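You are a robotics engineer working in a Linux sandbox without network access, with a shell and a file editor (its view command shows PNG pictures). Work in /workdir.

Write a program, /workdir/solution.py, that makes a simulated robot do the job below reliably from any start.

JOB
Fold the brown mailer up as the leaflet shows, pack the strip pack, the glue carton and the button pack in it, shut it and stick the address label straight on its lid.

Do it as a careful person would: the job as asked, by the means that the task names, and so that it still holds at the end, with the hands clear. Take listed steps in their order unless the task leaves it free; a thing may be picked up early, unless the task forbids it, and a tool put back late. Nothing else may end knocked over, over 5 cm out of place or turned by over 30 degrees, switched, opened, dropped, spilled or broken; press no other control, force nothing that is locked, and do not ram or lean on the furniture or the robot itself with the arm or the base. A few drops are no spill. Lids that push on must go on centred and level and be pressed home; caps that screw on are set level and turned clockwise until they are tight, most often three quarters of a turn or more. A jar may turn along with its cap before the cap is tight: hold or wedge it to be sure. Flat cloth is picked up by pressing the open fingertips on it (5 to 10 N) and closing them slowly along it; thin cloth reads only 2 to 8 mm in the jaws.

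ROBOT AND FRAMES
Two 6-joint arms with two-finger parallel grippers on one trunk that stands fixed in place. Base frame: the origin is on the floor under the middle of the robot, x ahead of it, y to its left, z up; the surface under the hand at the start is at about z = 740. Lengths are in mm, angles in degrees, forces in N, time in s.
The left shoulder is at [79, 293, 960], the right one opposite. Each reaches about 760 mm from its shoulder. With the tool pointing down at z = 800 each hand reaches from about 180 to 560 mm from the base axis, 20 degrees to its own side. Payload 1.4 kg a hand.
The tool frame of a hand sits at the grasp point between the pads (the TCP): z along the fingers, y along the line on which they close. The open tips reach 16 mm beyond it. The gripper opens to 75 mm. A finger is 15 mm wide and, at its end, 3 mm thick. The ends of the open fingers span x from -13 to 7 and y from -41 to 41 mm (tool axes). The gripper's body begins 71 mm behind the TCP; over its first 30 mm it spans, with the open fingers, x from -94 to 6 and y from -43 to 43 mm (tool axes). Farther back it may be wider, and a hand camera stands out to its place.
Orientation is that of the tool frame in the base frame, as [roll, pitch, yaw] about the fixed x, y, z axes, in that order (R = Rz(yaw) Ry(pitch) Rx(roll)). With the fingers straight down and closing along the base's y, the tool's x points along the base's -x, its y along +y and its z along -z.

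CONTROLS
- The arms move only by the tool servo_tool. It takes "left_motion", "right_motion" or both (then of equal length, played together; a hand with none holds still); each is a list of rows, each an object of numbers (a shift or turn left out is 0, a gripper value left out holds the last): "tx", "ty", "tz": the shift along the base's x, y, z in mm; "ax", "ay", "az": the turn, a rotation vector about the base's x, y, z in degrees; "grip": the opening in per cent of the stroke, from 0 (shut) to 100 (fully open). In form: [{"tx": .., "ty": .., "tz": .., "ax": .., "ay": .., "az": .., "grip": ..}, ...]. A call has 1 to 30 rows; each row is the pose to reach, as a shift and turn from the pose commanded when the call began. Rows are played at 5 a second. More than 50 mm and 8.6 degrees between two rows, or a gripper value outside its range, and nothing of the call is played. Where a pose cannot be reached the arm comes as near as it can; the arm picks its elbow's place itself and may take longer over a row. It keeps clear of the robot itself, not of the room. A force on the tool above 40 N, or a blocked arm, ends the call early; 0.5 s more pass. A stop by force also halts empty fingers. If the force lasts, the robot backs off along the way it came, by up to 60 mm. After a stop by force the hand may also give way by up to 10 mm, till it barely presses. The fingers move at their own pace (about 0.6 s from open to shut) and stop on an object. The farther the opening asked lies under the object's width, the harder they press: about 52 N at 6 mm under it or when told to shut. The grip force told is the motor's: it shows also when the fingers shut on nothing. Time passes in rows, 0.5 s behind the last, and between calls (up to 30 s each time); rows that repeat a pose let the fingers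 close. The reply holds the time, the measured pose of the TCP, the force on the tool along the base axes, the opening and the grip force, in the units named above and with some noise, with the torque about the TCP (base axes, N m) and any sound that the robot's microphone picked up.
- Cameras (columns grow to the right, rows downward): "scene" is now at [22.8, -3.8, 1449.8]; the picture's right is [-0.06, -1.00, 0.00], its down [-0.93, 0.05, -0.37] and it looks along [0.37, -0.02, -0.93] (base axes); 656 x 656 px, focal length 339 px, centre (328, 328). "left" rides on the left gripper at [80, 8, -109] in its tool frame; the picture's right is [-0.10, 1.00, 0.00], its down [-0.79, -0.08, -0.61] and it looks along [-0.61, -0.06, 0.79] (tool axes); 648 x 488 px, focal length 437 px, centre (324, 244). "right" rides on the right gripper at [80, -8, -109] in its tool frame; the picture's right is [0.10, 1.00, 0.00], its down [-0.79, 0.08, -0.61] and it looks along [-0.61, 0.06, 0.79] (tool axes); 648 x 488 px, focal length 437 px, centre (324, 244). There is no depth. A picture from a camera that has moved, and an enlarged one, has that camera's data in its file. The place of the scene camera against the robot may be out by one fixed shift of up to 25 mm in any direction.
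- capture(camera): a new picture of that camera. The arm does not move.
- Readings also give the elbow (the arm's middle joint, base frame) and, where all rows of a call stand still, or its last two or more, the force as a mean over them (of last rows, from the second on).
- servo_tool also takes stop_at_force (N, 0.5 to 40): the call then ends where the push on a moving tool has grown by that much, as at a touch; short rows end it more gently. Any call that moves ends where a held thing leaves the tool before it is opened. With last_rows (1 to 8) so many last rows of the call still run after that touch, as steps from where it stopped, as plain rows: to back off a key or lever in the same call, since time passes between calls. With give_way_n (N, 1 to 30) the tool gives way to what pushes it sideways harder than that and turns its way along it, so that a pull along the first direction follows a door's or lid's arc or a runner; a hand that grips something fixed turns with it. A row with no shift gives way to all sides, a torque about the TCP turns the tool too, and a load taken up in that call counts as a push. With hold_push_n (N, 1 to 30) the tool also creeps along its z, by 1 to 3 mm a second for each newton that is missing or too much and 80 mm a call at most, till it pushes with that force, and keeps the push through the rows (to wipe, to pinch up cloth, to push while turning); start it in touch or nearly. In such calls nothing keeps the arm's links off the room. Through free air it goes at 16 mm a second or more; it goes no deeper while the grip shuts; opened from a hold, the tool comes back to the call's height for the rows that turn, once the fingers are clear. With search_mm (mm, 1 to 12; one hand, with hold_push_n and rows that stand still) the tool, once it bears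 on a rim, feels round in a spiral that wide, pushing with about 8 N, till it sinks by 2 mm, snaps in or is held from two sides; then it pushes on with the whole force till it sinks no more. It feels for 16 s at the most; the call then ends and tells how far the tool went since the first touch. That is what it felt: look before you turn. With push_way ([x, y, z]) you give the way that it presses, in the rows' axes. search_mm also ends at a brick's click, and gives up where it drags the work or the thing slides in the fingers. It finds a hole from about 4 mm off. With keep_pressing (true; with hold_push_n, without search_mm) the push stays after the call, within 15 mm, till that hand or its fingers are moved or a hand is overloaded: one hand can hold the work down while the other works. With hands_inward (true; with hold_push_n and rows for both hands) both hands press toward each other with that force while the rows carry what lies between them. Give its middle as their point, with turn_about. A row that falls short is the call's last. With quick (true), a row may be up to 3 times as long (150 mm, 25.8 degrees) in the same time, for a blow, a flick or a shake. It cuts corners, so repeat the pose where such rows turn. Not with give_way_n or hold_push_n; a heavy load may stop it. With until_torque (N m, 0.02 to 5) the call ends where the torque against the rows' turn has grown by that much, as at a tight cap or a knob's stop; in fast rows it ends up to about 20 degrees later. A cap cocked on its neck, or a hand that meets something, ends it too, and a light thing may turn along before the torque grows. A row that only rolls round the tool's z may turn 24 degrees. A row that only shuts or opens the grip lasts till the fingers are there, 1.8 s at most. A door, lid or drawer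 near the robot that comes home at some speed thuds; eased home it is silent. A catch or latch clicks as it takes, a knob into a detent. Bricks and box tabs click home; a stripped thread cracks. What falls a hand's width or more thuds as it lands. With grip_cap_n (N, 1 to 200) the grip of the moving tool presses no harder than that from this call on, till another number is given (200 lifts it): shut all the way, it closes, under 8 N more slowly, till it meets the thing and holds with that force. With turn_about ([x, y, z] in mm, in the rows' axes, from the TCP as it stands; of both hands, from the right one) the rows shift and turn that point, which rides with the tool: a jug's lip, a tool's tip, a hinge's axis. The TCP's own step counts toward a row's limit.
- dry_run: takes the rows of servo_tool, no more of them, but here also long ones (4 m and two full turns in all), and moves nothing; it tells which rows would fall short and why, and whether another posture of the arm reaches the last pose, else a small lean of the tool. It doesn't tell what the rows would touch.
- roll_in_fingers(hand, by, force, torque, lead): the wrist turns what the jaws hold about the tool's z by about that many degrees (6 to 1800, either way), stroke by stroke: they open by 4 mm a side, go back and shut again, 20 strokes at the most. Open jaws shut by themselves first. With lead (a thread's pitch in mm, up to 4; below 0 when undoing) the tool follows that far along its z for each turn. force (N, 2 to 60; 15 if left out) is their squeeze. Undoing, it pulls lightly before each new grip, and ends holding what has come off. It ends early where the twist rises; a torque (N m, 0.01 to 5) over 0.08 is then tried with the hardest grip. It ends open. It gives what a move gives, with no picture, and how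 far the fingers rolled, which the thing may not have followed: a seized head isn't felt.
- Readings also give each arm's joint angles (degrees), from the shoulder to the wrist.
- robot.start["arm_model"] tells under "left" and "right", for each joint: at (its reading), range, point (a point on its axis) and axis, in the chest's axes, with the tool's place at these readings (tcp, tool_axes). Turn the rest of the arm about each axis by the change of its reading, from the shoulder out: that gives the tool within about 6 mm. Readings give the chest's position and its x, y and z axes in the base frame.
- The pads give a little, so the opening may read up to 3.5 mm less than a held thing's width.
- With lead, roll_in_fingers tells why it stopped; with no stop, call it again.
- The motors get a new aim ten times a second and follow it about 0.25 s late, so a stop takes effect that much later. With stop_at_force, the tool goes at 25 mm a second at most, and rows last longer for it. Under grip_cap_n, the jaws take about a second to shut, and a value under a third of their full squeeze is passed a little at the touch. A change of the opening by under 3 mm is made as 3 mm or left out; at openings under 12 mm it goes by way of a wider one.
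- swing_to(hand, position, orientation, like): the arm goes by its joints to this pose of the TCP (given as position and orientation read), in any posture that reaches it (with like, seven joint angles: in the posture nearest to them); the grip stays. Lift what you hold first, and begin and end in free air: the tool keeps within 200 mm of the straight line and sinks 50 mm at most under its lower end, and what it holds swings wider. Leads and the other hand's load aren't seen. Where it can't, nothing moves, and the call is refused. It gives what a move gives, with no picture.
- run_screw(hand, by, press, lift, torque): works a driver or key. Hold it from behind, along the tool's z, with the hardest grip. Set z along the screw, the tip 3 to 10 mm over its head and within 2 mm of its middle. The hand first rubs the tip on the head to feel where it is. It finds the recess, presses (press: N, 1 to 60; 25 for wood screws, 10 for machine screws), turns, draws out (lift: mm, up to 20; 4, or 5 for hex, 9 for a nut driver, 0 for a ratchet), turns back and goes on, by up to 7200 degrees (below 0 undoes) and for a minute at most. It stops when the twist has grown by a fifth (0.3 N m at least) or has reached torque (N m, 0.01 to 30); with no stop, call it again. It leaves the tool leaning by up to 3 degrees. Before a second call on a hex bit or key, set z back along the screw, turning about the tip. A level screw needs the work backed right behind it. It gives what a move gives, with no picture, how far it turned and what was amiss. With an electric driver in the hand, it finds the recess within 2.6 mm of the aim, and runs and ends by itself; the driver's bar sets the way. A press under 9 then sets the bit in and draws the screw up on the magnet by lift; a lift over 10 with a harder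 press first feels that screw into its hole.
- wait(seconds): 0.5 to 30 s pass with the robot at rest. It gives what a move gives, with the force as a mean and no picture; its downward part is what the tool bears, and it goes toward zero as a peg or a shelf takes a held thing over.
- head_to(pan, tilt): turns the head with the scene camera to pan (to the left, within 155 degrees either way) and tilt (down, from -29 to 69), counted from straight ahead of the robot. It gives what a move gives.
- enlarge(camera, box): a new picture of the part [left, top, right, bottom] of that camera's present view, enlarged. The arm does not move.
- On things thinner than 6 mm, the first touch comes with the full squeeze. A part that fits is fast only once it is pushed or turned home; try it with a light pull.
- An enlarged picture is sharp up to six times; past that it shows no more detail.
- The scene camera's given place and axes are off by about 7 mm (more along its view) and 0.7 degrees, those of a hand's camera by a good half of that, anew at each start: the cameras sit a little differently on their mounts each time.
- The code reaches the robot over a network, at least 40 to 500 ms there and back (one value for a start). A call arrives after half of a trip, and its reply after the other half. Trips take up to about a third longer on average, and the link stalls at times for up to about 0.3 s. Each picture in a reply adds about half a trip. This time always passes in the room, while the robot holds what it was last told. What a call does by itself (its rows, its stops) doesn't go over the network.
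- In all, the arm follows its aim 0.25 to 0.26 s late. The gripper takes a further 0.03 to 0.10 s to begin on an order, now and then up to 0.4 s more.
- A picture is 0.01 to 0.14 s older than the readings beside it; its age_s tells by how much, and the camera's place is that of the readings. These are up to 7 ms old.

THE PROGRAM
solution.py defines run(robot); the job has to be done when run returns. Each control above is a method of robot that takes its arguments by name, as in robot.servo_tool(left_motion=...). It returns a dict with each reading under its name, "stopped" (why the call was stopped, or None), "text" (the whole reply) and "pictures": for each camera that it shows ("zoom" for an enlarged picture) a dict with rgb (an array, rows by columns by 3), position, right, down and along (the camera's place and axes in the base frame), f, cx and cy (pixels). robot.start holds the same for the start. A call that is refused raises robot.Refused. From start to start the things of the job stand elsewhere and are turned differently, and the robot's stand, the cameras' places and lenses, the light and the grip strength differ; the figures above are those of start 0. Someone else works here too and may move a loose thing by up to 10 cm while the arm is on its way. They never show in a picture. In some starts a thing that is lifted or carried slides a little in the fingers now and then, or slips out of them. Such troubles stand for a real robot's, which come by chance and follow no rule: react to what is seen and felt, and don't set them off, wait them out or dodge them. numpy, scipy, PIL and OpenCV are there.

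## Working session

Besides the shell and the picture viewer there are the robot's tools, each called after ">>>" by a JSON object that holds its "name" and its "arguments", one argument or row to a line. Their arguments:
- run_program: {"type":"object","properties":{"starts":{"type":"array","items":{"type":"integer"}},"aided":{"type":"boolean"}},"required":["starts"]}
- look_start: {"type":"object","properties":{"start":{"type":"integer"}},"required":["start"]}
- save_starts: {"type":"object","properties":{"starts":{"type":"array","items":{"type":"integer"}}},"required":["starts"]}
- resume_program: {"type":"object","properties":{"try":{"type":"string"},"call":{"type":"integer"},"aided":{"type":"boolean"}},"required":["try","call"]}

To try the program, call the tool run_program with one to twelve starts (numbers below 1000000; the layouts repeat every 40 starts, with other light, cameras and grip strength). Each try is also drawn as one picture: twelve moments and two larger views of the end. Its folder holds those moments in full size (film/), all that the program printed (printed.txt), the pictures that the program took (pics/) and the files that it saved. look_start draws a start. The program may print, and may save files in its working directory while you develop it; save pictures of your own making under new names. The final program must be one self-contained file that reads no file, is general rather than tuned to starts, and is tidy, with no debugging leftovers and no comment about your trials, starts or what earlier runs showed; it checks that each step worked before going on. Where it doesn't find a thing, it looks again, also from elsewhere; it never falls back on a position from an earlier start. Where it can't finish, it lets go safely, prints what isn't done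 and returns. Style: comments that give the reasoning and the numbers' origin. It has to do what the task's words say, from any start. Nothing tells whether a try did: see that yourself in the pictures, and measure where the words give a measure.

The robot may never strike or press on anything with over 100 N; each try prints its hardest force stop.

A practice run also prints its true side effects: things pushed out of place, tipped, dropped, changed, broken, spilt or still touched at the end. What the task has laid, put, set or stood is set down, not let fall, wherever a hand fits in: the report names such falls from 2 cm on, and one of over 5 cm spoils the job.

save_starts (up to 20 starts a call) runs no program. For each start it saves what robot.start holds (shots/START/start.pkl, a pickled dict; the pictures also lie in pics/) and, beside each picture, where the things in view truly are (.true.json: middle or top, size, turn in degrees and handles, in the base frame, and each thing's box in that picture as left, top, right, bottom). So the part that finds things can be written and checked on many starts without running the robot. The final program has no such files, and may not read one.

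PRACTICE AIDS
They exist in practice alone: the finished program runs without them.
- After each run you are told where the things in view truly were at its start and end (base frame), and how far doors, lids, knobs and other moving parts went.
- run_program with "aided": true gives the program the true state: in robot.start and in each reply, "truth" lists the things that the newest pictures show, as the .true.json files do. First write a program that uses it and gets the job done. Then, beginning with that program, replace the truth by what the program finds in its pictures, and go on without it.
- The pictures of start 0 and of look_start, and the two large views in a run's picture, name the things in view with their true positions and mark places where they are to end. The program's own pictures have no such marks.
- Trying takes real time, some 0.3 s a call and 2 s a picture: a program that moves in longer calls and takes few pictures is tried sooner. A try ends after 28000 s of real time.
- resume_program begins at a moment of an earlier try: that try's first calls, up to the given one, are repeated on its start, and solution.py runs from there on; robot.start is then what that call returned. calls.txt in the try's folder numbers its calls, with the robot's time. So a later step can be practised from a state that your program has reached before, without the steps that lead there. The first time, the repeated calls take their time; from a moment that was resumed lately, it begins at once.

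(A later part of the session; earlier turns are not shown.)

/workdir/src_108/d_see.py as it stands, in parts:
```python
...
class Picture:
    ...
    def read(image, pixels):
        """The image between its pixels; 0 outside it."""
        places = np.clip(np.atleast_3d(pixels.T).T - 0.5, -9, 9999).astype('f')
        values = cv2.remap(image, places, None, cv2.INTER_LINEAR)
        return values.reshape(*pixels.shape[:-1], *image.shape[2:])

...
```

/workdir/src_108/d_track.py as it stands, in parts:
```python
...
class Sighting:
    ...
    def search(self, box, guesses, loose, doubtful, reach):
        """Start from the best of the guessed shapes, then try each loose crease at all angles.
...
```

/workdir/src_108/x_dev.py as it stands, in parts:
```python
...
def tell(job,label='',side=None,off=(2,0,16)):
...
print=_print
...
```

View /workdir/v/m.png

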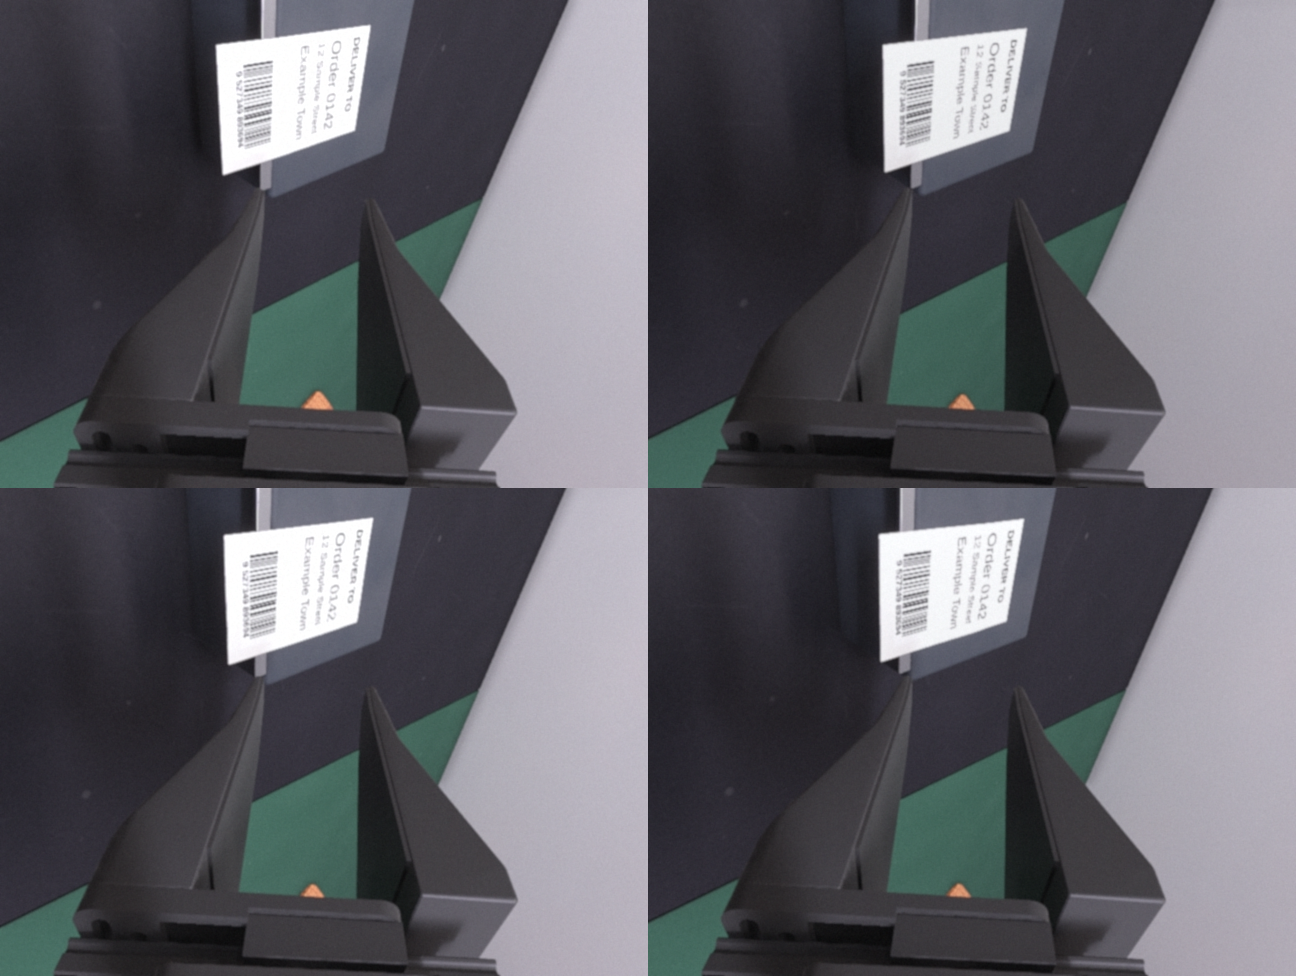

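```bash
cd /workdir; grep -a "top=\|^==.*\(Roll\|Shut\|wing\)" runs/108_start63/tell.txt | cut -c1-170 | tail -42; grep -a -A14 "== 1160.6" runs/108_start57/tell.txt | cut -c1-170; grep -a "grasp\|pack (\|carton (\|packed" runs/108_start46/tell.txt | cut -c1-150
```

```text
   893 [403.   8.   4.] front=84 back=85 Lout=91 Ltop=85 Linn=102  
== 893.2 Rolling a side wall (1, (55, 42), 20) (5,)
914 before [-2.5  1.2 -5. ] F12 box[400.4   7.3   4.    0. ] front=88 Ltop=40 back=82 Linn=66 Lbe=82
936 v58 z52 [-4.2 -0.5 -5.7] F16 Linn=79 Ltop=50 Lout=85
938 v78 z21 [-16.6   8.4 -10.4] F15 Lout=90 Linn=99 Ltop=70
955 gap 8.4 55N [-4.2 -3.4  2.2] box[402.3   3.7   2.2   1. ] Linn=112 Ltop=68
957 pressed [-11.1  -0.   -3.9] box[401.7   5.    2.5   2. ] Linn=106 Ltop=70
   988 [401.  16.  -1.] Lout=91 Ltop=80 Linn=99  
== 987.5 Rolling a side wall (1, (55, 42), 8) (9,)
1008 before [-3.   1.  -4.2] F17 box[397.8  15.3  -1.1   0. ] front=89 Ltop=40 back=83 Linn=67 Lbe=82
1030 v58 z52 [-6.6 -1.1 -5.9] F18 Linn=79 Ltop=50 Lout=86 back=84
1032 v78 z21 [-19.2   6.9 -11. ] F16 Lout=90 Linn=93 Ltop=74
1036 v98 z14 [-11.4  -1.8  -0.8] F17 Linn=106 Ltop=70
1060 pressed [-8.  -0.1 -4.4] Linn=99 Ltop=80 front=85 back=87
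1063 open [-1.5 -3.7  0.5] box[404.   13.   -2.6   0. ] Linn=97 Ltop=82
   1077 [407.  15.  -3.] Lout=90 Ltop=80 Linn=98  
== 1120.7 Rolling a side wall (-1, (55, 42), 8) (-20, 18)
1163 down [-9.3  1.7 -2.7] F14 box[424.3  76.4 -10.9   0. ] Rinn=3 Rtop=3 Rout=7
1165 load 0.1 [1.9 4.6 3.8] F15 Rinn=9 Rtop=9 Rout=19
1166 load 0.2 [ 1.8 -0.3  0.1] F14 Rtop=11 Rout=35
1168 load 0.9 [ 2.  -8.2 -1.1] F14 Rinn=12 Rtop=13 Rout=44
1169 load 1.8 [  2.9 -10.    3.2] F13 Rtop=19 Rout=56
1170 load 1.8 [4.4 0.2 1.9] F14 Rinn=6 Rtop=12 Rout=83
1172 load 3.1 [3.9 5.6 1.7] F15 Rinn=8 Rtop=16 Rout=90
1174 load 3.1 [4.  2.  2.6] F13 Rinn=11 Rtop=21
1176 load 3.8 [4.3 1.  3.6] F14 Rtop=34
1177 load 4.3 [4.  1.5 2.3] F13 Rtop=51
1180 eased [ 0.4 -6.4 -7.5] F14 Rinn=5 Rtop=40 Rout=38
1182 off [ 4.2 -0.6  4.3] F14 Rinn=1 Rtop=29 Rout=43
   1182 [428.  78. -11.] Rout=43 Rtop=29 Rinn=0  
1194 v70 z97 [-0.9  1.2 -4.7] F14 Rtop=59 Rinn=9 Rout=90
1197 v62 z56 [-3.9 -1.5 -1.4] F16 Rtop=100 Rinn=18 Rbe=90
1203 v98 z14 [-6.5  2.8  1.2] F14 box[425.6  76.7 -10.4   0. ] Rinn=107 Rtop=69
1211 gap 8.6 37N [-3.6  2.1  2.2] box[426.9  77.6 -10.1   1. ] Rtop=73
1213 pressed [-12.3  -5.6  -7.2] box[425.1  76.1 -10.2   5. ] Rinn=86 Rtop=95
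1216 open [-4.3 -1.7 -0. ] box[424.4  72.6  -9.3   0. ] Ltop=80
   1231 [427.  73.  -9.] Rout=90 Rtop=81 Rinn=99  
== 1439.6 Folding ('wing', 1) (1, (45, 15), 22) (-155, 38)
1470 gap 6.5 [-4.5  1.3  0.8] F16 Lwin=172 lid=2 Rtop=93
== 1527.6 Folding ('wing', -1) (-1, (45, 15), 22) (-28, 42)
1658 gripped 2.4 [-2.7  1.  -2.8] box[411.3  35.4  -0.4   0. ] Ltop=79
== 1672.1 Shutting the lid (1, 10, -10, 25) (18,)
== 1160.6 Packing the button pack ('button pack', 10, np.int64(24)) (43,)
   grasp button pack [621.2 307.5 749. ] 180.0 0 25
    button pack ([619.0, 302.0, 757.0], [56.0, 42.0, 16.0], -2.0, 0, [749.0, 765.0])
1184 over pack [-0.3  1.1  5.5]
1187 at pack [1.9 2.1 8.9]
1192 gripped 0.0 [4.2 0.9 7.6]
Packing the button pack: the button pack is not between the fingers
    1192.2  [[0, 3, 1, 0, 0, 0], [0, 0, 0, 0, 0, 0], [-5, 1, 8], [-1, 0, 0]] []
   1199 [422.  70.  -6.]   
== 1199.3 Packing the button pack ('button pack', 10, 17) (18,)
   grasp button pack [625.5 382.1 749. ] 180.0 0 25
    button pack ([625.0, 378.0, 757.0], [56.0, 42.0, 16.0], -2.0, 0, [749.0, 765.0])
1224 over pack [-1.4  1.5  2.9]
1227 at pack [1.  2.  6.8]
1231 gripped 40.4 [2.6 2.  5.5]
== 977.6 Packing the strip pack ('strip pack', -21, 17) (14,)
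   grasp strip pack [444.3 330.  749. ] 180.0 0 15
    strip pack ([450.0, 333.0, 757.0], [125.0, 36.0, 16.0], -156.0, 0, [749.0, 765.0])
== 1023.0 Packing the strip pack ('strip pack', -21, np.int64(24)) (14,)
   grasp strip pack [442.1 347.8 749. ] 180.0 0 15
    strip pack ([448.0, 351.0, 757.0], [125.0, 36.0, 16.0], -157.0, 0, [749.0, 765.0])
== 1054.7 Packing the strip pack ('strip pack', -21, 17) (14,)
   grasp strip pack [441.7 358.3 749. ] 180.0 0 15
    strip pack ([450.0, 363.0, 757.0], [125.0, 36.0, 16.0], -155.0, 0, [749.0, 765.0])
== 1084.6 Packing the strip pack ('strip pack', -21, np.int64(24)) (14,)
   grasp strip pack [456.3 334.7 749. ] 180.0 0 20
    strip pack ([462.0, 338.0, 757.0], [125.0, 36.0, 16.0], -151.0, 0, [749.0, 765.0])
   packed strip pack [ 12.7  50.7 -63.8  61.7]
    strip pack ([436.0, 91.0, 751.0], [125.0, 36.0, 16.0], 91.0, 0, [743.0, 759.0])
== 1133.7 Packing the glue carton ('glue carton', -9, 17) (14,)
   grasp glue carton [437.4 410.5 749. ] 180.0 0 15
    glue carton ([441.0, 412.0, 757.0], [92.0, 30.0, 17.0], -161.0, 0, [749.0, 766.0])
   packed glue carton [-28.4   5.7 -17.9  75.3]
    glue carton ([385.0, 121.0, 751.0], [92.0, 30.0, 17.0], 93.0, 0, [743.0, 760.0])
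== 1198.5 Packing the button pack ('button pack', 10, np.int64(20)) (10,)
   grasp button pack [410.8 445.8 749. ] 180.0 0 20
    button pack ([415.0, 446.0, 757.0], [56.0, 42.0, 16.0], -160.0, 0, [749.0, 765.0])
   packed button pack [-51.    5.3 -71.5 -29. ]
    button pack ([375.0, 42.0, 751.0], [56.0, 42.0, 16.0], -179.0, 0, [743.0, 759.0])
```

```bash
cd /workdir; cat src/e_fold.py
```

```text
# ---------------------------------------------------------------- folding

FRONT_GRIPS = [(55, 42), (45, 15)]      # v and sideways lean of a hand that pinches the front wall


def pad(point, fingers, camera, gap, push):
    """Tool pose with the end of that finger at `point` whose inner face looks along `push`."""
    across = tool((0, 0, 0), fingers, camera)[:3, 1]
    return tool(point, fingers, camera, (2, -np.sign(across @ push) * gap / 2, TIP))


def ramp(x, *knots):
    """Piecewise linear in x through the (x, y) knots."""
    return np.interp(x, *zip(*knots))


def between_rows(table, count):
    """From each row of the table to the next in so many steps."""
    return np.vstack([np.linspace(a, b, count + 1)[1:] for a, b in zip(table, table[1:])])


class Folder(Watcher):

    def on_box(self, side, pose):
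        return self.box @ mirrored(side, pose)

    def stroke(self, side, poses, gap=None, force=(0, 0, 0)):
        """Follow poses and forces that are written for the left hand in the mailer's frame."""
        force = np.array(force) * [1, side, 1] @ self.box[:3, :3].T
        self.follow(side, [self.on_box(side, pose) for pose in poses], gap, force)

    def lag(self, side):
        """By how much the fingertips are behind their aim, as written for the left hand."""
        return ((self.pose(side) - self.actual(side)) @ (0, 0, TIP, 1))[:3] @ self.box[:3, :3] * (1, side, 1)

    def push(self, side, poses, ways, loads, most, gap=None):
        """A stroke against a crease. The arm is so soft that a newton holds it back by up to 8 mm,
        so the expected loads along `ways` are corrected by the lag every few rows."""
        ways, loads = np.array(ways, float), np.full(len(ways), loads, float)
        for part in chunks(len(poses), 4):
            self.stroke(side, [poses[k] for k in part], np.broadcast_to(gap, len(ways))[part], loads[part, None] * ways[part])
            way = ways[part[-1]]
            give = self.arms[side].give(self.box[:3, :3] @ (way * (1, side, 1)))
            loads = np.clip(loads + 0.8 * self.lag(side) @ way / give, 0, most); tell(self,'load %.1f'%loads[part[-1]],side)

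    def slide(self, side, goal, step=5, gap=None, force=(0, 0, 0)):
        force = np.array(force) * [1, side, 1] @ self.box[:3, :3].T
        self.line(side, self.on_box(side, goal), step, gap, force)

    def reach(self, side, goal, gap):
        self.travel(side, self.on_box(side, goal), gap)

    def hold(self, side, u, v, fingers, camera=TO_ROBOT, force=20, above=25, height=CARD):
        """Press the mailer on the table with the fingertips."""
        spot = tool((u, v, height), fingers, camera)
        self.reach(side, raised(spot, above), 0)
        self.slide(side, spot, 8)
        self.bear_down(side, force)
        self.angles['tilt'] = 0

    def hold_floor(self, side):
        self.hold(side, -25, 40, lean(15, 16), TO_ROBOT, 18, above=70); tell(self,'hold',side)

    def let_go(self, side, height=70):
        self.stay(side, rows=1)
        self.line(side, raised(self.pose(side), height), 14)

    def crease_back(self, s, sideways, held, edge=26):
        """No finger gets under the flat lid. So the back wall is held down and the blank's front
        edge is rubbed up with a pad: the crease keeps some 15 degrees, and the lid stands off."""
        radius, gap = FLOOR_U + 139, 60

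        def at(a, out=0):
            point = (FLOOR_U - radius * cos(a) - out, edge, radius * sin(a))
            return pad(point, lean(sideways, ramp(a, (0, 8), (42, -17), (52, -16))), OUTWARD, gap, (1, 0, 0))

        def force(a, push, lift):
            return push * np.array([cos(a), -(edge + held) / 245, -sin(a)]) + lift * np.array([sin(a), 0, cos(a)])

        # The pad grips the edge only within 22 degrees, so the holder stands nearly in line.
        self.hold(-s, 116, held, lean(40, 0), TO_ROBOT, 15); tell(self,'hold',-s)
        self.reach(s, raised(at(0, 8), 25), gap)
        self.slide(s, raised(at(0, 6), 8), 6)
        # A fingertip jams when it is pushed far over the table, and hops when it comes free. So it
        # is set down close to the edge, and kept down until it is there.
        self.line(s, self.settle(s) @ self.on_box(s, raised(at(0, 6), -1)), 4); tell(self,'down',s)
        for down in (3.5, 2.5, 1.5):
            self.stroke(s, [at(0)] * 6, force=[force(0, push, -down) for push in (3, 6, 8, 10, 10, 8)]); tell(self,'push',s)
            if self.lag(s)[0] < 1:
                break
        rows = [(0, 8, -2), (0, 10, -1)] + [(a, 10.5, min(a / 8, 1.8)) for a in span(2, 52, 2.8)]
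        rows += [(a, ramp(a, (35, 3), (50, 7)), 0) for a in span(48, 20, 5)]
        self.stroke(s, [at(row[0]) for row in rows], force=[force(*row) for row in rows]); tell(self,'up',s)
        self.slide(s, at(20, 15), 8); tell(self,'off')
        self.slide(s, raised(at(20, 15), 30), 10)
        self.let_go(-s)
        self.angles.update(back=12, tilt=12)

    def fork(self, back, how, front=0, drop=0, gap=60):
        """The open hand with one finger under the wing; it rolls with the lid. `how` gives the
        fingertip's u, and the fingers' twist toward the tuck flap with the lid low and upright."""
        slope = ramp(back + front, (13, 25), (50, 15), (90, 5), (125, 0), (153, -15))
        t = ramp(back + front, (20, how[1]), (90, how[2]))
        fingers = (sin(t) * cos(slope), -cos(t) * cos(slope), -sin(slope))
        return (crease('front', -front) @ crease('back', back) @ crease('lid', self.angles.get('lid', 0))
                @ pad((how[0], 112, -drop), fingers, TO_ROBOT, gap, (0, 0, 1)))

    def fork_in(self, s, how):
        back = self.angles['back']
        under = self.fork(back, how, drop=min(138 * sin(back) - 4, 25))
        beside = frame(-70 * under[:3, 2] * (1, 1, 0)) @ under
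        self.reach(s, raised(beside, 40), 60)
        self.slide(s, beside, 10)
        self.slide(s, under, 8); tell(self,'under',s)

    def crease_front(self, s, how, held):
        """The same for the front wall: it is held down while the blank is lifted by a wing."""
        back = self.angles['back']
        self.hold(-s, -88, held, lean(10, 3), (-0.3, 1, 0), 20, above=75); tell(self,'hold',-s)
        self.fork_in(s, how)
        arc = span(0, 72, 3)
        # The back crease gives by some 12 degrees under the load.
        self.stroke(s, [self.fork(back + min(a, 12), how, a) for a in arc], force=[(-sin(a), 0, cos(a)) for a in arc]); tell(self,'tip',s)
        self.stroke(s, [self.fork(back + max(a - 48, 0) / 2, how, a, max(0, 38 - a)) for a in span(72, 24, 4)]); tell(self,'down',s)
        # The lid sinks on to the finger as the holder leaves.
        self.slide(s, backed(self.fork(back, how, 24, 14), 70), 12); tell(self,'out',s)
        self.let_go(-s, 110); tell(self,'free',s)
        self.angles.update(front=22, tilt=back)

    def lift_lid(self, s, how, held):
        """The floor is held down, and the lid is lifted by its wing to just past the upright."""
        self.hold(-s, -35, held[0], lean(10, held[1]), (-0.3, 1, 0), 20, above=75); tell(self,'hold',-s)
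        self.fork_in(s, how)
        arc = span(self.angles['back'], 98, 4)
        self.stroke(s, [self.fork(a, how) for a in arc], force=[(-1.5 * sin(a), 0, 1.5 * cos(a)) for a in arc]); tell(self,'up',s)
        self.angles['back'] = 98

    def raise_lid(self, s, how, held):
        self.lift_lid(s, how, held)
        self.stroke(s, [self.fork(a, how, drop=ramp(a, (46, 14), (60, 0))) for a in span(92, 46, 6)])
        self.angles['back'] = 48
        self.slide(s, backed(self.fork(46, how, drop=14), 70), 12); tell(self,'out',s)
        self.let_go(-s)

    def overfold_back(self, s, how, held):
        """Card springs back by four tenths, and less after it has been held bent for a while. So the
        wing is pinched and laid over until, at 150 degrees, the ears' roots meet the side panels.
        Past the upright the hand needs no help: its push keeps the box on the table."""
        self.lift_lid(s, how, held)
        gaps = [48, 36, 24, 12, 0, 0]
        self.stroke(s, [self.fork(98, how, gap=max(gap, CARD)) for gap in gaps], gaps); tell(self,'pinched %.1f'%self.gap(s),s)
        self.let_go(-s)
        self.expect(self.gap(s) > 1, 'the wing is not between the fingers')
        self.park(-s)
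        arc = span(98, 154, 3)
        self.stroke(s, [self.fork(a, how, gap=CARD) for a in arc], force=[(0, 0, -ramp(a, (98, 3), (150, 5))) for a in arc]); tell(self,'over',s)
        self.pause(20); tell(self,'held',s)
        self.stroke(s, [self.fork(a, how, gap=CARD) for a in span(150, 94, 4)], force=(0, 0, -1)); tell(self,'back',s)
        self.angles['back'] = 86
        self.stay(s, gap=50, rows=3)
        self.slide(s, backed(self.fork(88, how, drop=25, gap=50), 70), 12); tell(self,'out',s)

    def fold_front(self, s, held, v):
        """The wall's edge rides on a pad until the wall is steeper than the finger; from there
        the fingertip pushes on its face."""
        def at(a, out=0):
            forward = ramp(a, (50, 8), (110, 20))
            down = max(a, 90 - forward)
            edge = carry(crease('front', a), (-139, v, 0))
            point = edge + min(17, edge[2] - 3) * np.array([cos(down), 0, -sin(down)]) - (out, 0, 0)
            return pad(point, lean(ramp(a, (30, 10), (110, 38)), forward), OUTWARD, gap(a), (1, 0, 0))

        def gap(a):
            return ramp(a, (30, 55), (60, 30))

        def way(a):
            """The force for one newton across the wall; friction cannot lift steeply."""
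            aim = max(a + 5, 62)
            return np.array([sin(aim), -0.3 * sin(aim), cos(aim)]) / cos(aim - a)

        first = self.angles['front']
        self.hold(-s, *held, lean(26, 10), (0.1, 1, 0), 19, above=75); tell(self,'hold',-s)
        self.reach(s, raised(at(first, 14), 30), gap(first))
        self.slide(s, at(first, 14), 6)
        self.stroke(s, [at(first)] * 2, force=[1.2 * way(first), 2.4 * way(first)]); tell(self,'push',s)
        arc = np.r_[span(first, 126, 4), [126] * 3]
        # The crease springs for some 40 degrees; then it gives at 0.29 N m.
        loads = np.clip((arc - first) / 42, 0.5, 1) * ramp(arc, (60, 4), (80, 5.6))
        self.push(s, [at(a) for a in arc], [way(a) for a in arc], loads, 9, [gap(a) for a in arc])
        self.pause(10); tell(self,'held',s)
        self.stroke(s, [at(a) for a in span(120, 62, 6)]); tell(self,'back',s)
        self.angles['front'] = 72
        self.line(s, raised(self.pose(s), 45))
        self.let_go(-s); tell(self,'free')

    def fold_ear(self, s, wall):
        name, end = (wall + ' ear', LEFT), 1 if wall == 'back' else -1
        self.hold_floor(-s)
        standing = crease(wall, self.angles[wall])

        def way(e):
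            return (standing @ crease(name, e))[:3, 2]

        def behind(e, out=0):
            point = carry(standing @ crease(name, e), (end * (FLOOR_U + 28), 150, -5 - out))
            if wall == 'back':
                fingers = lean(ramp(e, (0, 45), (90, 30), (150, 12)), ramp(e, (20, 10), (90, 24), (150, 38)))
                camera = (-1, -ramp(e, (0, 0.2), (70, 1.2), (140, 3)), 0)
            else:
                fingers = lean(ramp(e, (0, 5), (90, 18)), 12)
                camera = (-1, -ramp(e, (0, 2.6), (90, 2), (150, 1.2)), 0)
            return tool(point, fingers, camera)

        first = self.angles.get((name[0], s), 0) - 4
        self.reach(s, backed(behind(first, 22 if wall == 'back' else 14), 60), 0); tell(self,'before',s)
        self.slide(s, behind(first, 22 if wall == 'back' else 14), 10); tell(self,'behind %d'%first,s)
        self.slide(s, behind(first), 10)
        arc = np.r_[span(first, 162, 8), [162] * 3]
        self.push(s, [behind(e) for e in arc], [way(e) for e in arc], 0.8, 3.5)
        self.stroke(s, [behind(e) for e in span(150, 66, 10)]); tell(self,'back',s)
        self.angles[name[0], s] = 85
        self.slide(s, backed(behind(66, 5), 70), 14); tell(self,'out',s)
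        self.let_go(-s)

    def straighten_back(self, s):
        """A wall that leans out lifts its ears into the way of the roll. The front wall is held
        upright; the back wall is pushed there, and the crease's friction keeps it so."""
        def behind(a, out=0):
            return tool(carry(crease('back', a), (FLOOR_U + 150, 142, -8 - out)), lean(52, 24), TO_ROBOT)

        first = self.angles['back'] - 5
        self.reach(s, backed(behind(first, 15), 45), 0); tell(self,'before',s)
        self.slide(s, behind(first, 15), 13)
        arc = np.r_[span(first, 98, 4), [98] * 2]
        self.push(s, [behind(a) for a in arc], [crease('back', a)[:3, 2] for a in arc], 0.8, 2)
        self.slide(s, behind(80, 8), 8); tell(self,'back',s)
        self.slide(s, backed(behind(80, 12), 55), 14); tell(self,'out',s)
        self.angles['back'] = 88

    def front_grip(self, angle, v, sideways):
        return crease('front', angle) @ tool((-FLOOR_U - 45, v, CARD / 2), (cos(sideways), -sin(sideways), 0), OUTWARD)

    def take_front(self, s, how):
        """Pinch the front wall and set it upright."""
        grip = self.front_grip(self.angles['front'], *how)
        self.reach(s, raised(backed(grip, 20), 35), 52)
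        self.slide(s, grip, 12)
        self.squeeze(s, 200); tell(self,'gripped %.1f'%self.gap(s),s)
        self.expect(1 < self.gap(s) < 4.5, 'the front wall is not between the fingers')
        self.slide(s, self.front_grip(89, *how), force=(0, 0, -3))
        self.angles['front'] = 88

    def hold_front(self, s, how):
        self.take_front(s, how)
        self.bear_down(s, 16)
        self.go_by_holder()

    def go_by_holder(self):
        """The front wall goes where the hand that pinches it truly is."""
        meant, actual = (carry(inv(self.box) @ pose, (2, 0, TIP + 45))
                         for pose in (self.pose(self.holder[0]), self.actual(self.holder[0])))
        self.box = self.box @ frame(((actual - meant)[0], 0, 0))

    def push_ears(self, s):
        """An ear that stands out would catch on the rising side wall: both are pushed in."""
        def at(v):
            return tool((0, v, 40), lean(48, 6), OUTWARD)

        self.reach(s, raised(at(142), 50), 62)
        self.slide(s, at(142), 12)
        self.slide(s, at(90), 9, force=(0, -1.2, 0)); tell(self,'ears',s)
        self.slide(s, at(130), 12)
        self.slide(s, raised(at(140), 50), 14); tell(self,'off',s)
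        self.angles.update({('front ear', s): 87, ('back ear', s): 87})

    def raise_side(self, s, how, forward):
        """The other hand tips the box back, so that a finger gets under the side's three panels.
        They are raised until the walls stop them. A push across their end then breaks the first
        crease of the narrow top, which must give before the second or the tabs miss their slots."""
        side, top = ('outer', LEFT), ('top', LEFT)

        def gap(a):
            return ramp(a, (100, 40), (150, 56))

        def at(a):
            outer, steep = min(a, 90), min(a + 30, 85)
            edge = carry(crease(side, outer) @ crease(top, a - outer), (-42, 258, 0))
            # The nearer to the top's two creases the push, the more surely the first one gives.
            depth = ramp(a, (30, 21), (60, 28), (90, 42))
            point = edge - depth * np.array([0, cos(max(a, steep)), sin(max(a, steep))])
            return pad(point, lean(90 - steep, ramp(a, (12, forward), (70, 22))), TO_ROBOT, gap(a), (0, -1, 0))

        def tipped(a):
            return crease('back', -a) @ self.front_grip(89 - 0.6 * a, *how)

        # A fingertip that touched the table on its way in would jam there.
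        under = raised(at(12), -3)
        self.stay(-s)
        self.angles['tilt'] = 21
        self.stroke(-s, [tipped(a) for a in span(3, 21, 3)]); tell(self,'tipped',-s)
        self.settle(-s); tell(self,'settled',-s)
        self.reach(s, frame((0, 36, 35)) @ under, gap(12))
        self.slide(s, frame((0, 36, 0)) @ under, 10); tell(self,'beside',s)
        self.slide(s, under, 8); tell(self,'under',s)
        self.stroke(-s, [tipped(a) for a in span(18, 0, 3)], force=(0, 0, -3))
        self.bear_down(-s, 16); tell(self,'down',-s)
        self.go_by_holder()
        self.angles['tilt'] = 0
        for arc, load, most in ((span(12, 92, 5), 1.0, 3), (span(97, 157, 5), 3.8, 5.2)):
            self.push(s, [at(a) for a in arc], [(0, -sin(a), cos(a)) for a in arc], load, most, [gap(a) for a in arc])
        eased = crease(side, -50) @ at(122)
        self.stroke(s, [blend(at(157), eased, share) for share in np.linspace(0, 1, 10)], gap(122)); tell(self,'eased',s)
        self.slide(s, backed(eased, 62), 14); tell(self,'off',s)
        self.angles.update({('outer', s): 38, ('top', s): 32})

    def astride(self, v, z, gap, forward=38, sideways=0):
        """The hand over a side wall, its inner fingertip at v and z."""
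        return pad((ramp(forward, (22, -5), (38, 18)), v, z), lean(sideways, forward), TO_ROBOT, gap, (0, 1, 0))

    def roll(self, s):
        """The inner finger takes the inner wall round and down, keeping well away from its end;
        then the jaws close on both walls low down, which draws the tabs over the floor."""
        # v and z of the inner fingertip, gap, forward and sideways lean, force along v and z
        way = np.array([(195, 84, 30, 22, 20, 0, 0), (160, 92, 55, 22, 20, -1, 0),
                        (122, 102, 75, 22, 15, -2, 0), (92, 106, 75, 22, 5, -2, -1.5),
                        (70, 97, 75, 22, 0, -2, -3), (60, 77, 75, 22, 0, -1.2, -3.5),
                        (62, 56, 75, 24, 0, 0, -3.5), (72, 38, 68, 30, 0, 1, -3.5),
                        (78, 21, 50, 36, 0, 0.5, -3), (86, 15, 30, 38, 0, 0.3, -2), (98, 14, 14, 38, 0, 0, -1.5)])
        if self.angles['top', s] + self.angles.get(('inner', s), 0) > 65:
            # Left bent by an earlier try, it needs the outer finger to set the outer wall up first.
            way = np.vstack([[(138, 102, 75, 22, 40, 0, 0), (116, 91, 75, 22, 40, 0, 0), (92, 94, 75, 22, 40, -1, 0),
                              (72, 98, 75, 22, 40, -2.5, 0), (54, 97, 75, 22, 40, -3, 0),
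                              (48, 68, 66, 22, 16, -2.5, -1), (58, 52, 56, 24, 0, -1, -3)], way[7:]])
        self.reach(s, raised(self.astride(*way[0, :5]), 50), way[0, 2])
        self.slide(s, self.astride(*way[0, :5]), 10); tell(self,'beside',s)
        rows, self.rolled = between_rows(way, 4), s
        for part in np.array_split(rows, 5):
            self.stroke(s, [self.astride(*row[:5]) for row in part], part[:, 2],
                        np.c_[0 * part[:, 0], part[:, 5:]]); tell(self,'v%d z%d'%tuple(part[-1,:2]),s)

    def seat(self, s):
        """The tabs are over their slots when the jaws read 8.9 to 9.8 mm, but the pads' friction holds
        them up. So the palm presses on the wall's ridge, and the jaws open while it does."""
        for grip in (24, 200, 15, 35):
            if s not in self.locked:
                self.stay(s, rows=1)
                self.squeeze(s, grip, 5); tell(self,'gap %.1f %.0fN'%(self.gap(s),self.reading[self.arms[s].name+'_grasp_force']),s)
                self.stay(s, gap=[0] * 4 + [14] * 4, force=[(0, 0, -min(8 * row, 25)) for row in range(1, 9)], rows=8); tell(self,'pressed',s)
        self.stay(s, rows=1)
        # An inner wall that has not locked springs back and could hook the finger.
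        gap = 30 if s in self.locked else 75
        self.stay(s, gap=gap, rows=3); tell(self,'open',s)
        self.slide(s, raised(self.astride(105 - gap / 2, 14, gap), 80), 10); tell(self,'out',s)
        self.angles.update({('outer', s): 90, ('top', s): 81, ('inner', s): 99})

    def fold_side(self, s, how, forward):
        self.hold_front(-s, how)
        if self.angles.get(('outer', s), 0) < 22:
            self.push_ears(s)
            self.raise_side(s, how, forward)
            self.look(('outer', s), ('top', s), ('inner', s))
            self.expect(self.angles['outer', s] > 22, 'the side wall has not risen')
        if not self.locked:
            self.straighten_back(s)
        self.roll(s)
        # A front wall that is held too far in would wedge the inner wall.
        self.leave_wall(-s)
        self.seat(s)

    def take_wall(self, s, how):
        forward, u = how
        grip = tool((u, 105, 45), lean(0, forward), TO_ROBOT)
        self.reach(s, raised(backed(grip, 20), 35), 34)
        self.slide(s, grip, 12)
        self.squeeze(s, 200); tell(self,'gripped %.1f'%self.gap(s),s)
        self.expect(6 < self.gap(s) < 12, 'the side wall is not between the fingers')

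    def leave_wall(self, s):
        self.stay(s, rows=1)
        self.stay(s, gap=34, rows=2)
        self.line(s, raised(backed(self.pose(s), 20), 35), 14)

    def lid_frame(self, angle=None):
        return crease('back', self.angles['back']) @ crease('lid', self.angles.get('lid', 0) if angle is None else angle)

    def fold_tuck(self, s, how, slant):
        """The flap is pinched and turned to the front. It is left springy, for its push on the
        front wall is what keeps the lid shut."""
        def pinch(angle, lid):
            grip = tool((303, 52, CARD / 2), (-sin(slant), -cos(slant), 0), (-1, 0, 0))
            return self.lid_frame(lid) @ crease('tuck', angle - lid) @ grip

        self.hold_front(-s, how)
        lid = self.angles.get('lid', 0)
        now = lid + self.angles.get('tuck', 0)
        # The wrist cannot point straight down so high up: the hand comes already tilted.
        first = max(now, 15)
        start = frame(pinch(now, lid)[:3, 3], pinch(first, lid)[:3, :3])
        self.reach(s, backed(start, 60), 50)
        self.settle(s)
        self.slide(s, start, 12)
        self.stroke(s, [blend(start, pinch(first, lid), k / 5) for k in range(1, 6)], [40, 28, 16, 0, 0])
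        self.squeeze(s, 200, 2); tell(self,'pinched %.1f'%self.gap(s),s)
        self.expect(self.gap(s) > 1, 'the tuck flap is not between the fingers')
        # The lid is held back, or its own crease would give instead.
        for part in np.array_split(span(first, 84, 5)[1:], 2):
            self.stroke(s, [pinch(a, ramp(a, (first, lid), (84, -7))) for a in part], force=(2.5, 0, 0)); tell(self,'t%d'%part[-1],s)
        self.stroke(s, [pinch(a, 0) for a in span(78, 46, 7)]); tell(self,'eased',s)
        self.angles.update(lid=0, tuck=46)
        self.stay(s, gap=36, rows=2)
        self.slide(s, backed(pinch(46, 0), 60), 14); tell(self,'off',s)
        self.leave_wall(-s)

    def fold_wing(self, s, how, slant):
        lid = self.lid_frame()
        self.hold_front(-s, how)

        def at(v, ahead, gap):
            return lid @ pad((203, v, CARD + ahead), (-sin(slant), -cos(slant), 0), (-1, 0, 0), gap, (0, 0, -1))

        def swung(e):
            return at(97.6 + 50 * cos(e) + 3 * sin(e), 50 * sin(e) - ramp(e, (0, 8), (90, 0)), gap(e))

        def gap(e):
            return ramp(e, (20, 10), (85, 75), (120, 70), (135, 48))

        self.reach(s, backed(at(148, -22, 10), 55), 10)
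        self.slide(s, at(148, -22, 10), 12); tell(self,'behind',s)
        arc = span(0, 135, 7)
        ways = [lid[:3, :3] @ (0, -sin(e), cos(e)) for e in arc]
        self.push(s, [swung(e) for e in arc], ways, 1.5, 5, [gap(e) for e in arc])
        gaps = [40, 31, 22, 14, 6]
        self.stroke(s, [at(v, g - 6, g) for v, g in zip((64, 62, 61, 60, 60), gaps)], gaps[:-1] + [0], (0, -1.5, 0))
        self.squeeze(s, 200); tell(self,'gap %.1f'%self.gap(s),s)
        self.stay(s, rows=10)
        # Let go at once, the wing would swing open too far; so the finger gives way slowly.
        rows = between_rows([(60, 3, 7), (62, 20, 34), (68, 42, 60), (82, 54, 72), (105, 54, 72)], 4)
        self.stroke(s, [at(*row) for row in rows], rows[:, 2]); tell(self,'opened',s)
        self.angles['wing', s] = 95
        self.slide(s, backed(at(110, 54, 72), 40), 14); tell(self,'off',s)
        self.leave_wall(-s)

    def lean_on_wall(self, s, forward):
        """Hold the box down by a side wall's ridge, from outside the way of lid and wings. The
        fingers' edge lies aslant, for along the ridge it would wedge itself into a crease."""
        spot = tool((-5, 101, LID_TOP), lean(42, forward), (-1, -0.8, 0))
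        self.reach(s, raised(backed(spot, 25), 25), 0)
        self.slide(s, raised(spot, 14), 8)
        self.settle(s)
        self.line(s, raised(self.pose(s), self.box[2, 3] + spot[2, 3] - self.actual(s)[2, 3] - 3), 5); tell(self,'on wall',s)
        self.bear_down(s, 20); tell(self,'hold',s)
        self.expect(carry(self.actual(s), (0, 0, TIP))[2] > self.box[2, 3] + 60, 'the fingers have missed the side wall')

    def shut(self, s, forward, v, sideways):
        """The flap's end passes inside the front wall only when it is bent by over 105 degrees.
        A fingertip that pushes it toward the lid's hinge bends both creases. Then the jaws take the
        corner of lid and flap and carry it in, and the other fingertip presses the lid down."""
        def on_lid(lid):
            return carry(self.lid_frame(lid), (LID_END - 42, v, 0))

        def clamp(lid, tuck, out=42, wider=0):
            front = carry(self.lid_frame(lid) @ crease('tuck', tuck), (LID_END + out, v, 0))
            across = on_lid(lid) - front
            pitch = max(np.degrees(np.arctan2(across[2], across[0])), ramp(lid + tuck, (45, 24), (130, 8)))
            gap = min(norm(across) + wider, 75)
            return pad(front, lean(sideways, pitch), OUTWARD, gap, (1, 0, 0)), gap

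        def pressing(lid):
            return pad(on_lid(lid), lean(sideways, 12), OUTWARD, 75, (-1, 0, 0))

        def toward_hinge(lid, force):
            return force * np.array([sin(lid), 0, -cos(lid)])

        self.lean_on_wall(-s, forward)
        # The fingertip slips by some 10 mm while the flap is still steep.
        way = np.linspace((self.angles.get('lid', 0), self.angles['tuck'], 52, 10), (42, 110, 42, 10), 19)
        way = np.vstack([way, [way[-1]] * 3])
        pose, gap = clamp(*way[0])
        self.reach(s, raised(pose, 35), gap)
        self.slide(s, raised(pose, 15), 8)
        offset = (inv(self.box) @ self.settle(s) @ self.box)[:3, 3] * (1, s, 1)
        self.slide(s, frame(offset) @ pose, 6); tell(self,'touch',s)
        for rows in way[1:].reshape(-1, 3, 4):
            poses, gaps = zip(*[clamp(*row) for row in rows])
            self.stroke(s, [frame(offset) @ pose for pose in poses], gaps,
                        [toward_hinge(lid, ramp(tuck - way[0, 1], (0, 1), (30, 4))) for lid, tuck, *_ in rows])
            lag = self.lag(s) - offset
            self.expect(norm(lag) < 15, 'the lid does not come down')
            offset = np.clip(offset + 0.6 * lag, -20, 20); tell(self,'%d %d lag %s off %s'%(*rows[-1,:2],lag,offset))
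        self.squeeze(s, 8, 7); tell(self,'clamped %.1f %.1f'%(self.gap(s),self.reading[self.arms[s].name+'_grasp_force']),s)
        arc = span(45, 68, 3)
        for arc in np.array_split(arc,3): self.stroke(s, [frame(offset / 2) @ clamp(lid, 112)[0] for lid in arc], force=[toward_hinge(lid, 3.5) for lid in arc]); tell(self,'lid %d gap %.1f'%(arc[-1],self.gap(s)),s)
        self.stroke(s, [blend(clamp(68, 112)[0], pressing(70), k / 5) for k in range(1, 6)], np.linspace(self.gap(s), 75, 6)[1:],
                    [(push, 0, -3) for push in (2.5, 1.5, 0.5, 0, 0)]); tell(self,'opened',s)
        self.stay(-s, rows=1)
        self.line(-s, raised(backed(self.pose(-s), 40), 20), 12); tell(self,'alone',s)
        self.stroke(s, [pressing(a) for a in span(73, 90, 3)], force=(0, 0, -4)); tell(self,'down',s)
        self.stay(s, force=(0, 0, -10), rows=4); tell(self,'pressed',s)
        self.let_go(s, 100); tell(self,'off',s)
        self.angles.update(lid=90, tuck=88)
```

```bash
cd /workdir; for s in 48 49 51 57 59 62 76; do echo == $s; python3 - <<E
import re
L=open('runs/108_start$s/tell.txt').read().split('\n')
k=max(i for i,l in enumerate(L) if 'Rolling' in l)
k=[i for i,l in enumerate(L) if i>k and ' open ' in l][0]
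print(' | '.join((l.split()[0]+' '+' '.join(l.split()[1:3] if 'shift' in l else l.split()[1:2])+' '+' '.join(re.findall(r'[LR]top=\d+',l))) for l in L[k:] if re.search('[LR]top=|shift|Shutting',l)))
E
done
```

```text
== 48
1051 [394. Rtop=81 | shift (1, (30,  | shift (1, (30,  | 1356 load Rtop=91 | 1486 off Ltop=86 | shift (1, (55,  | == 1541.8 
== 49
1094 [399. Rtop=81 | shift (1, (55,  | shift (1, (30,  | shift (1, (30,  | 1454 gap Rtop=92 | 1511 gap Ltop=87 | shift (1, (55,  | shift (1, (55,  | == 1650.8 
== 51
1013 [480. Rtop=81 | shift (1, (30,  | shift (1, (30,  | 1323 gap Rtop=92 | 1378 gap Ltop=90 | shift (1, (55,  | == 1501.5 
== 57
1050 [424. Rtop=81 | shift (1, (55,  | shift (1, (30,  | 1456 gap Rtop=90 | shift (1, (55,  | == 1561.4 
== 59
917 [417. Rtop=81 | shift (1, (55,  | 1156 opened Rtop=93 | shift (1, (30,  | shift (1, (55,  | == 1346.3 
== 62
1060 [473. Rtop=81 | shift (1, (30,  | shift (1, (30,  | 1421 gap Rtop=82 | shift (1, (55,  | == 1584.1 
== 76
1433 [395. Rtop=81 | shift (1, (30,  | shift (1, (30,  | 1814 gap Rtop=90 | shift (1, (30,  | 1954 gripped Ltop=87 | shift (1, (55,  | == 2047.6 
```

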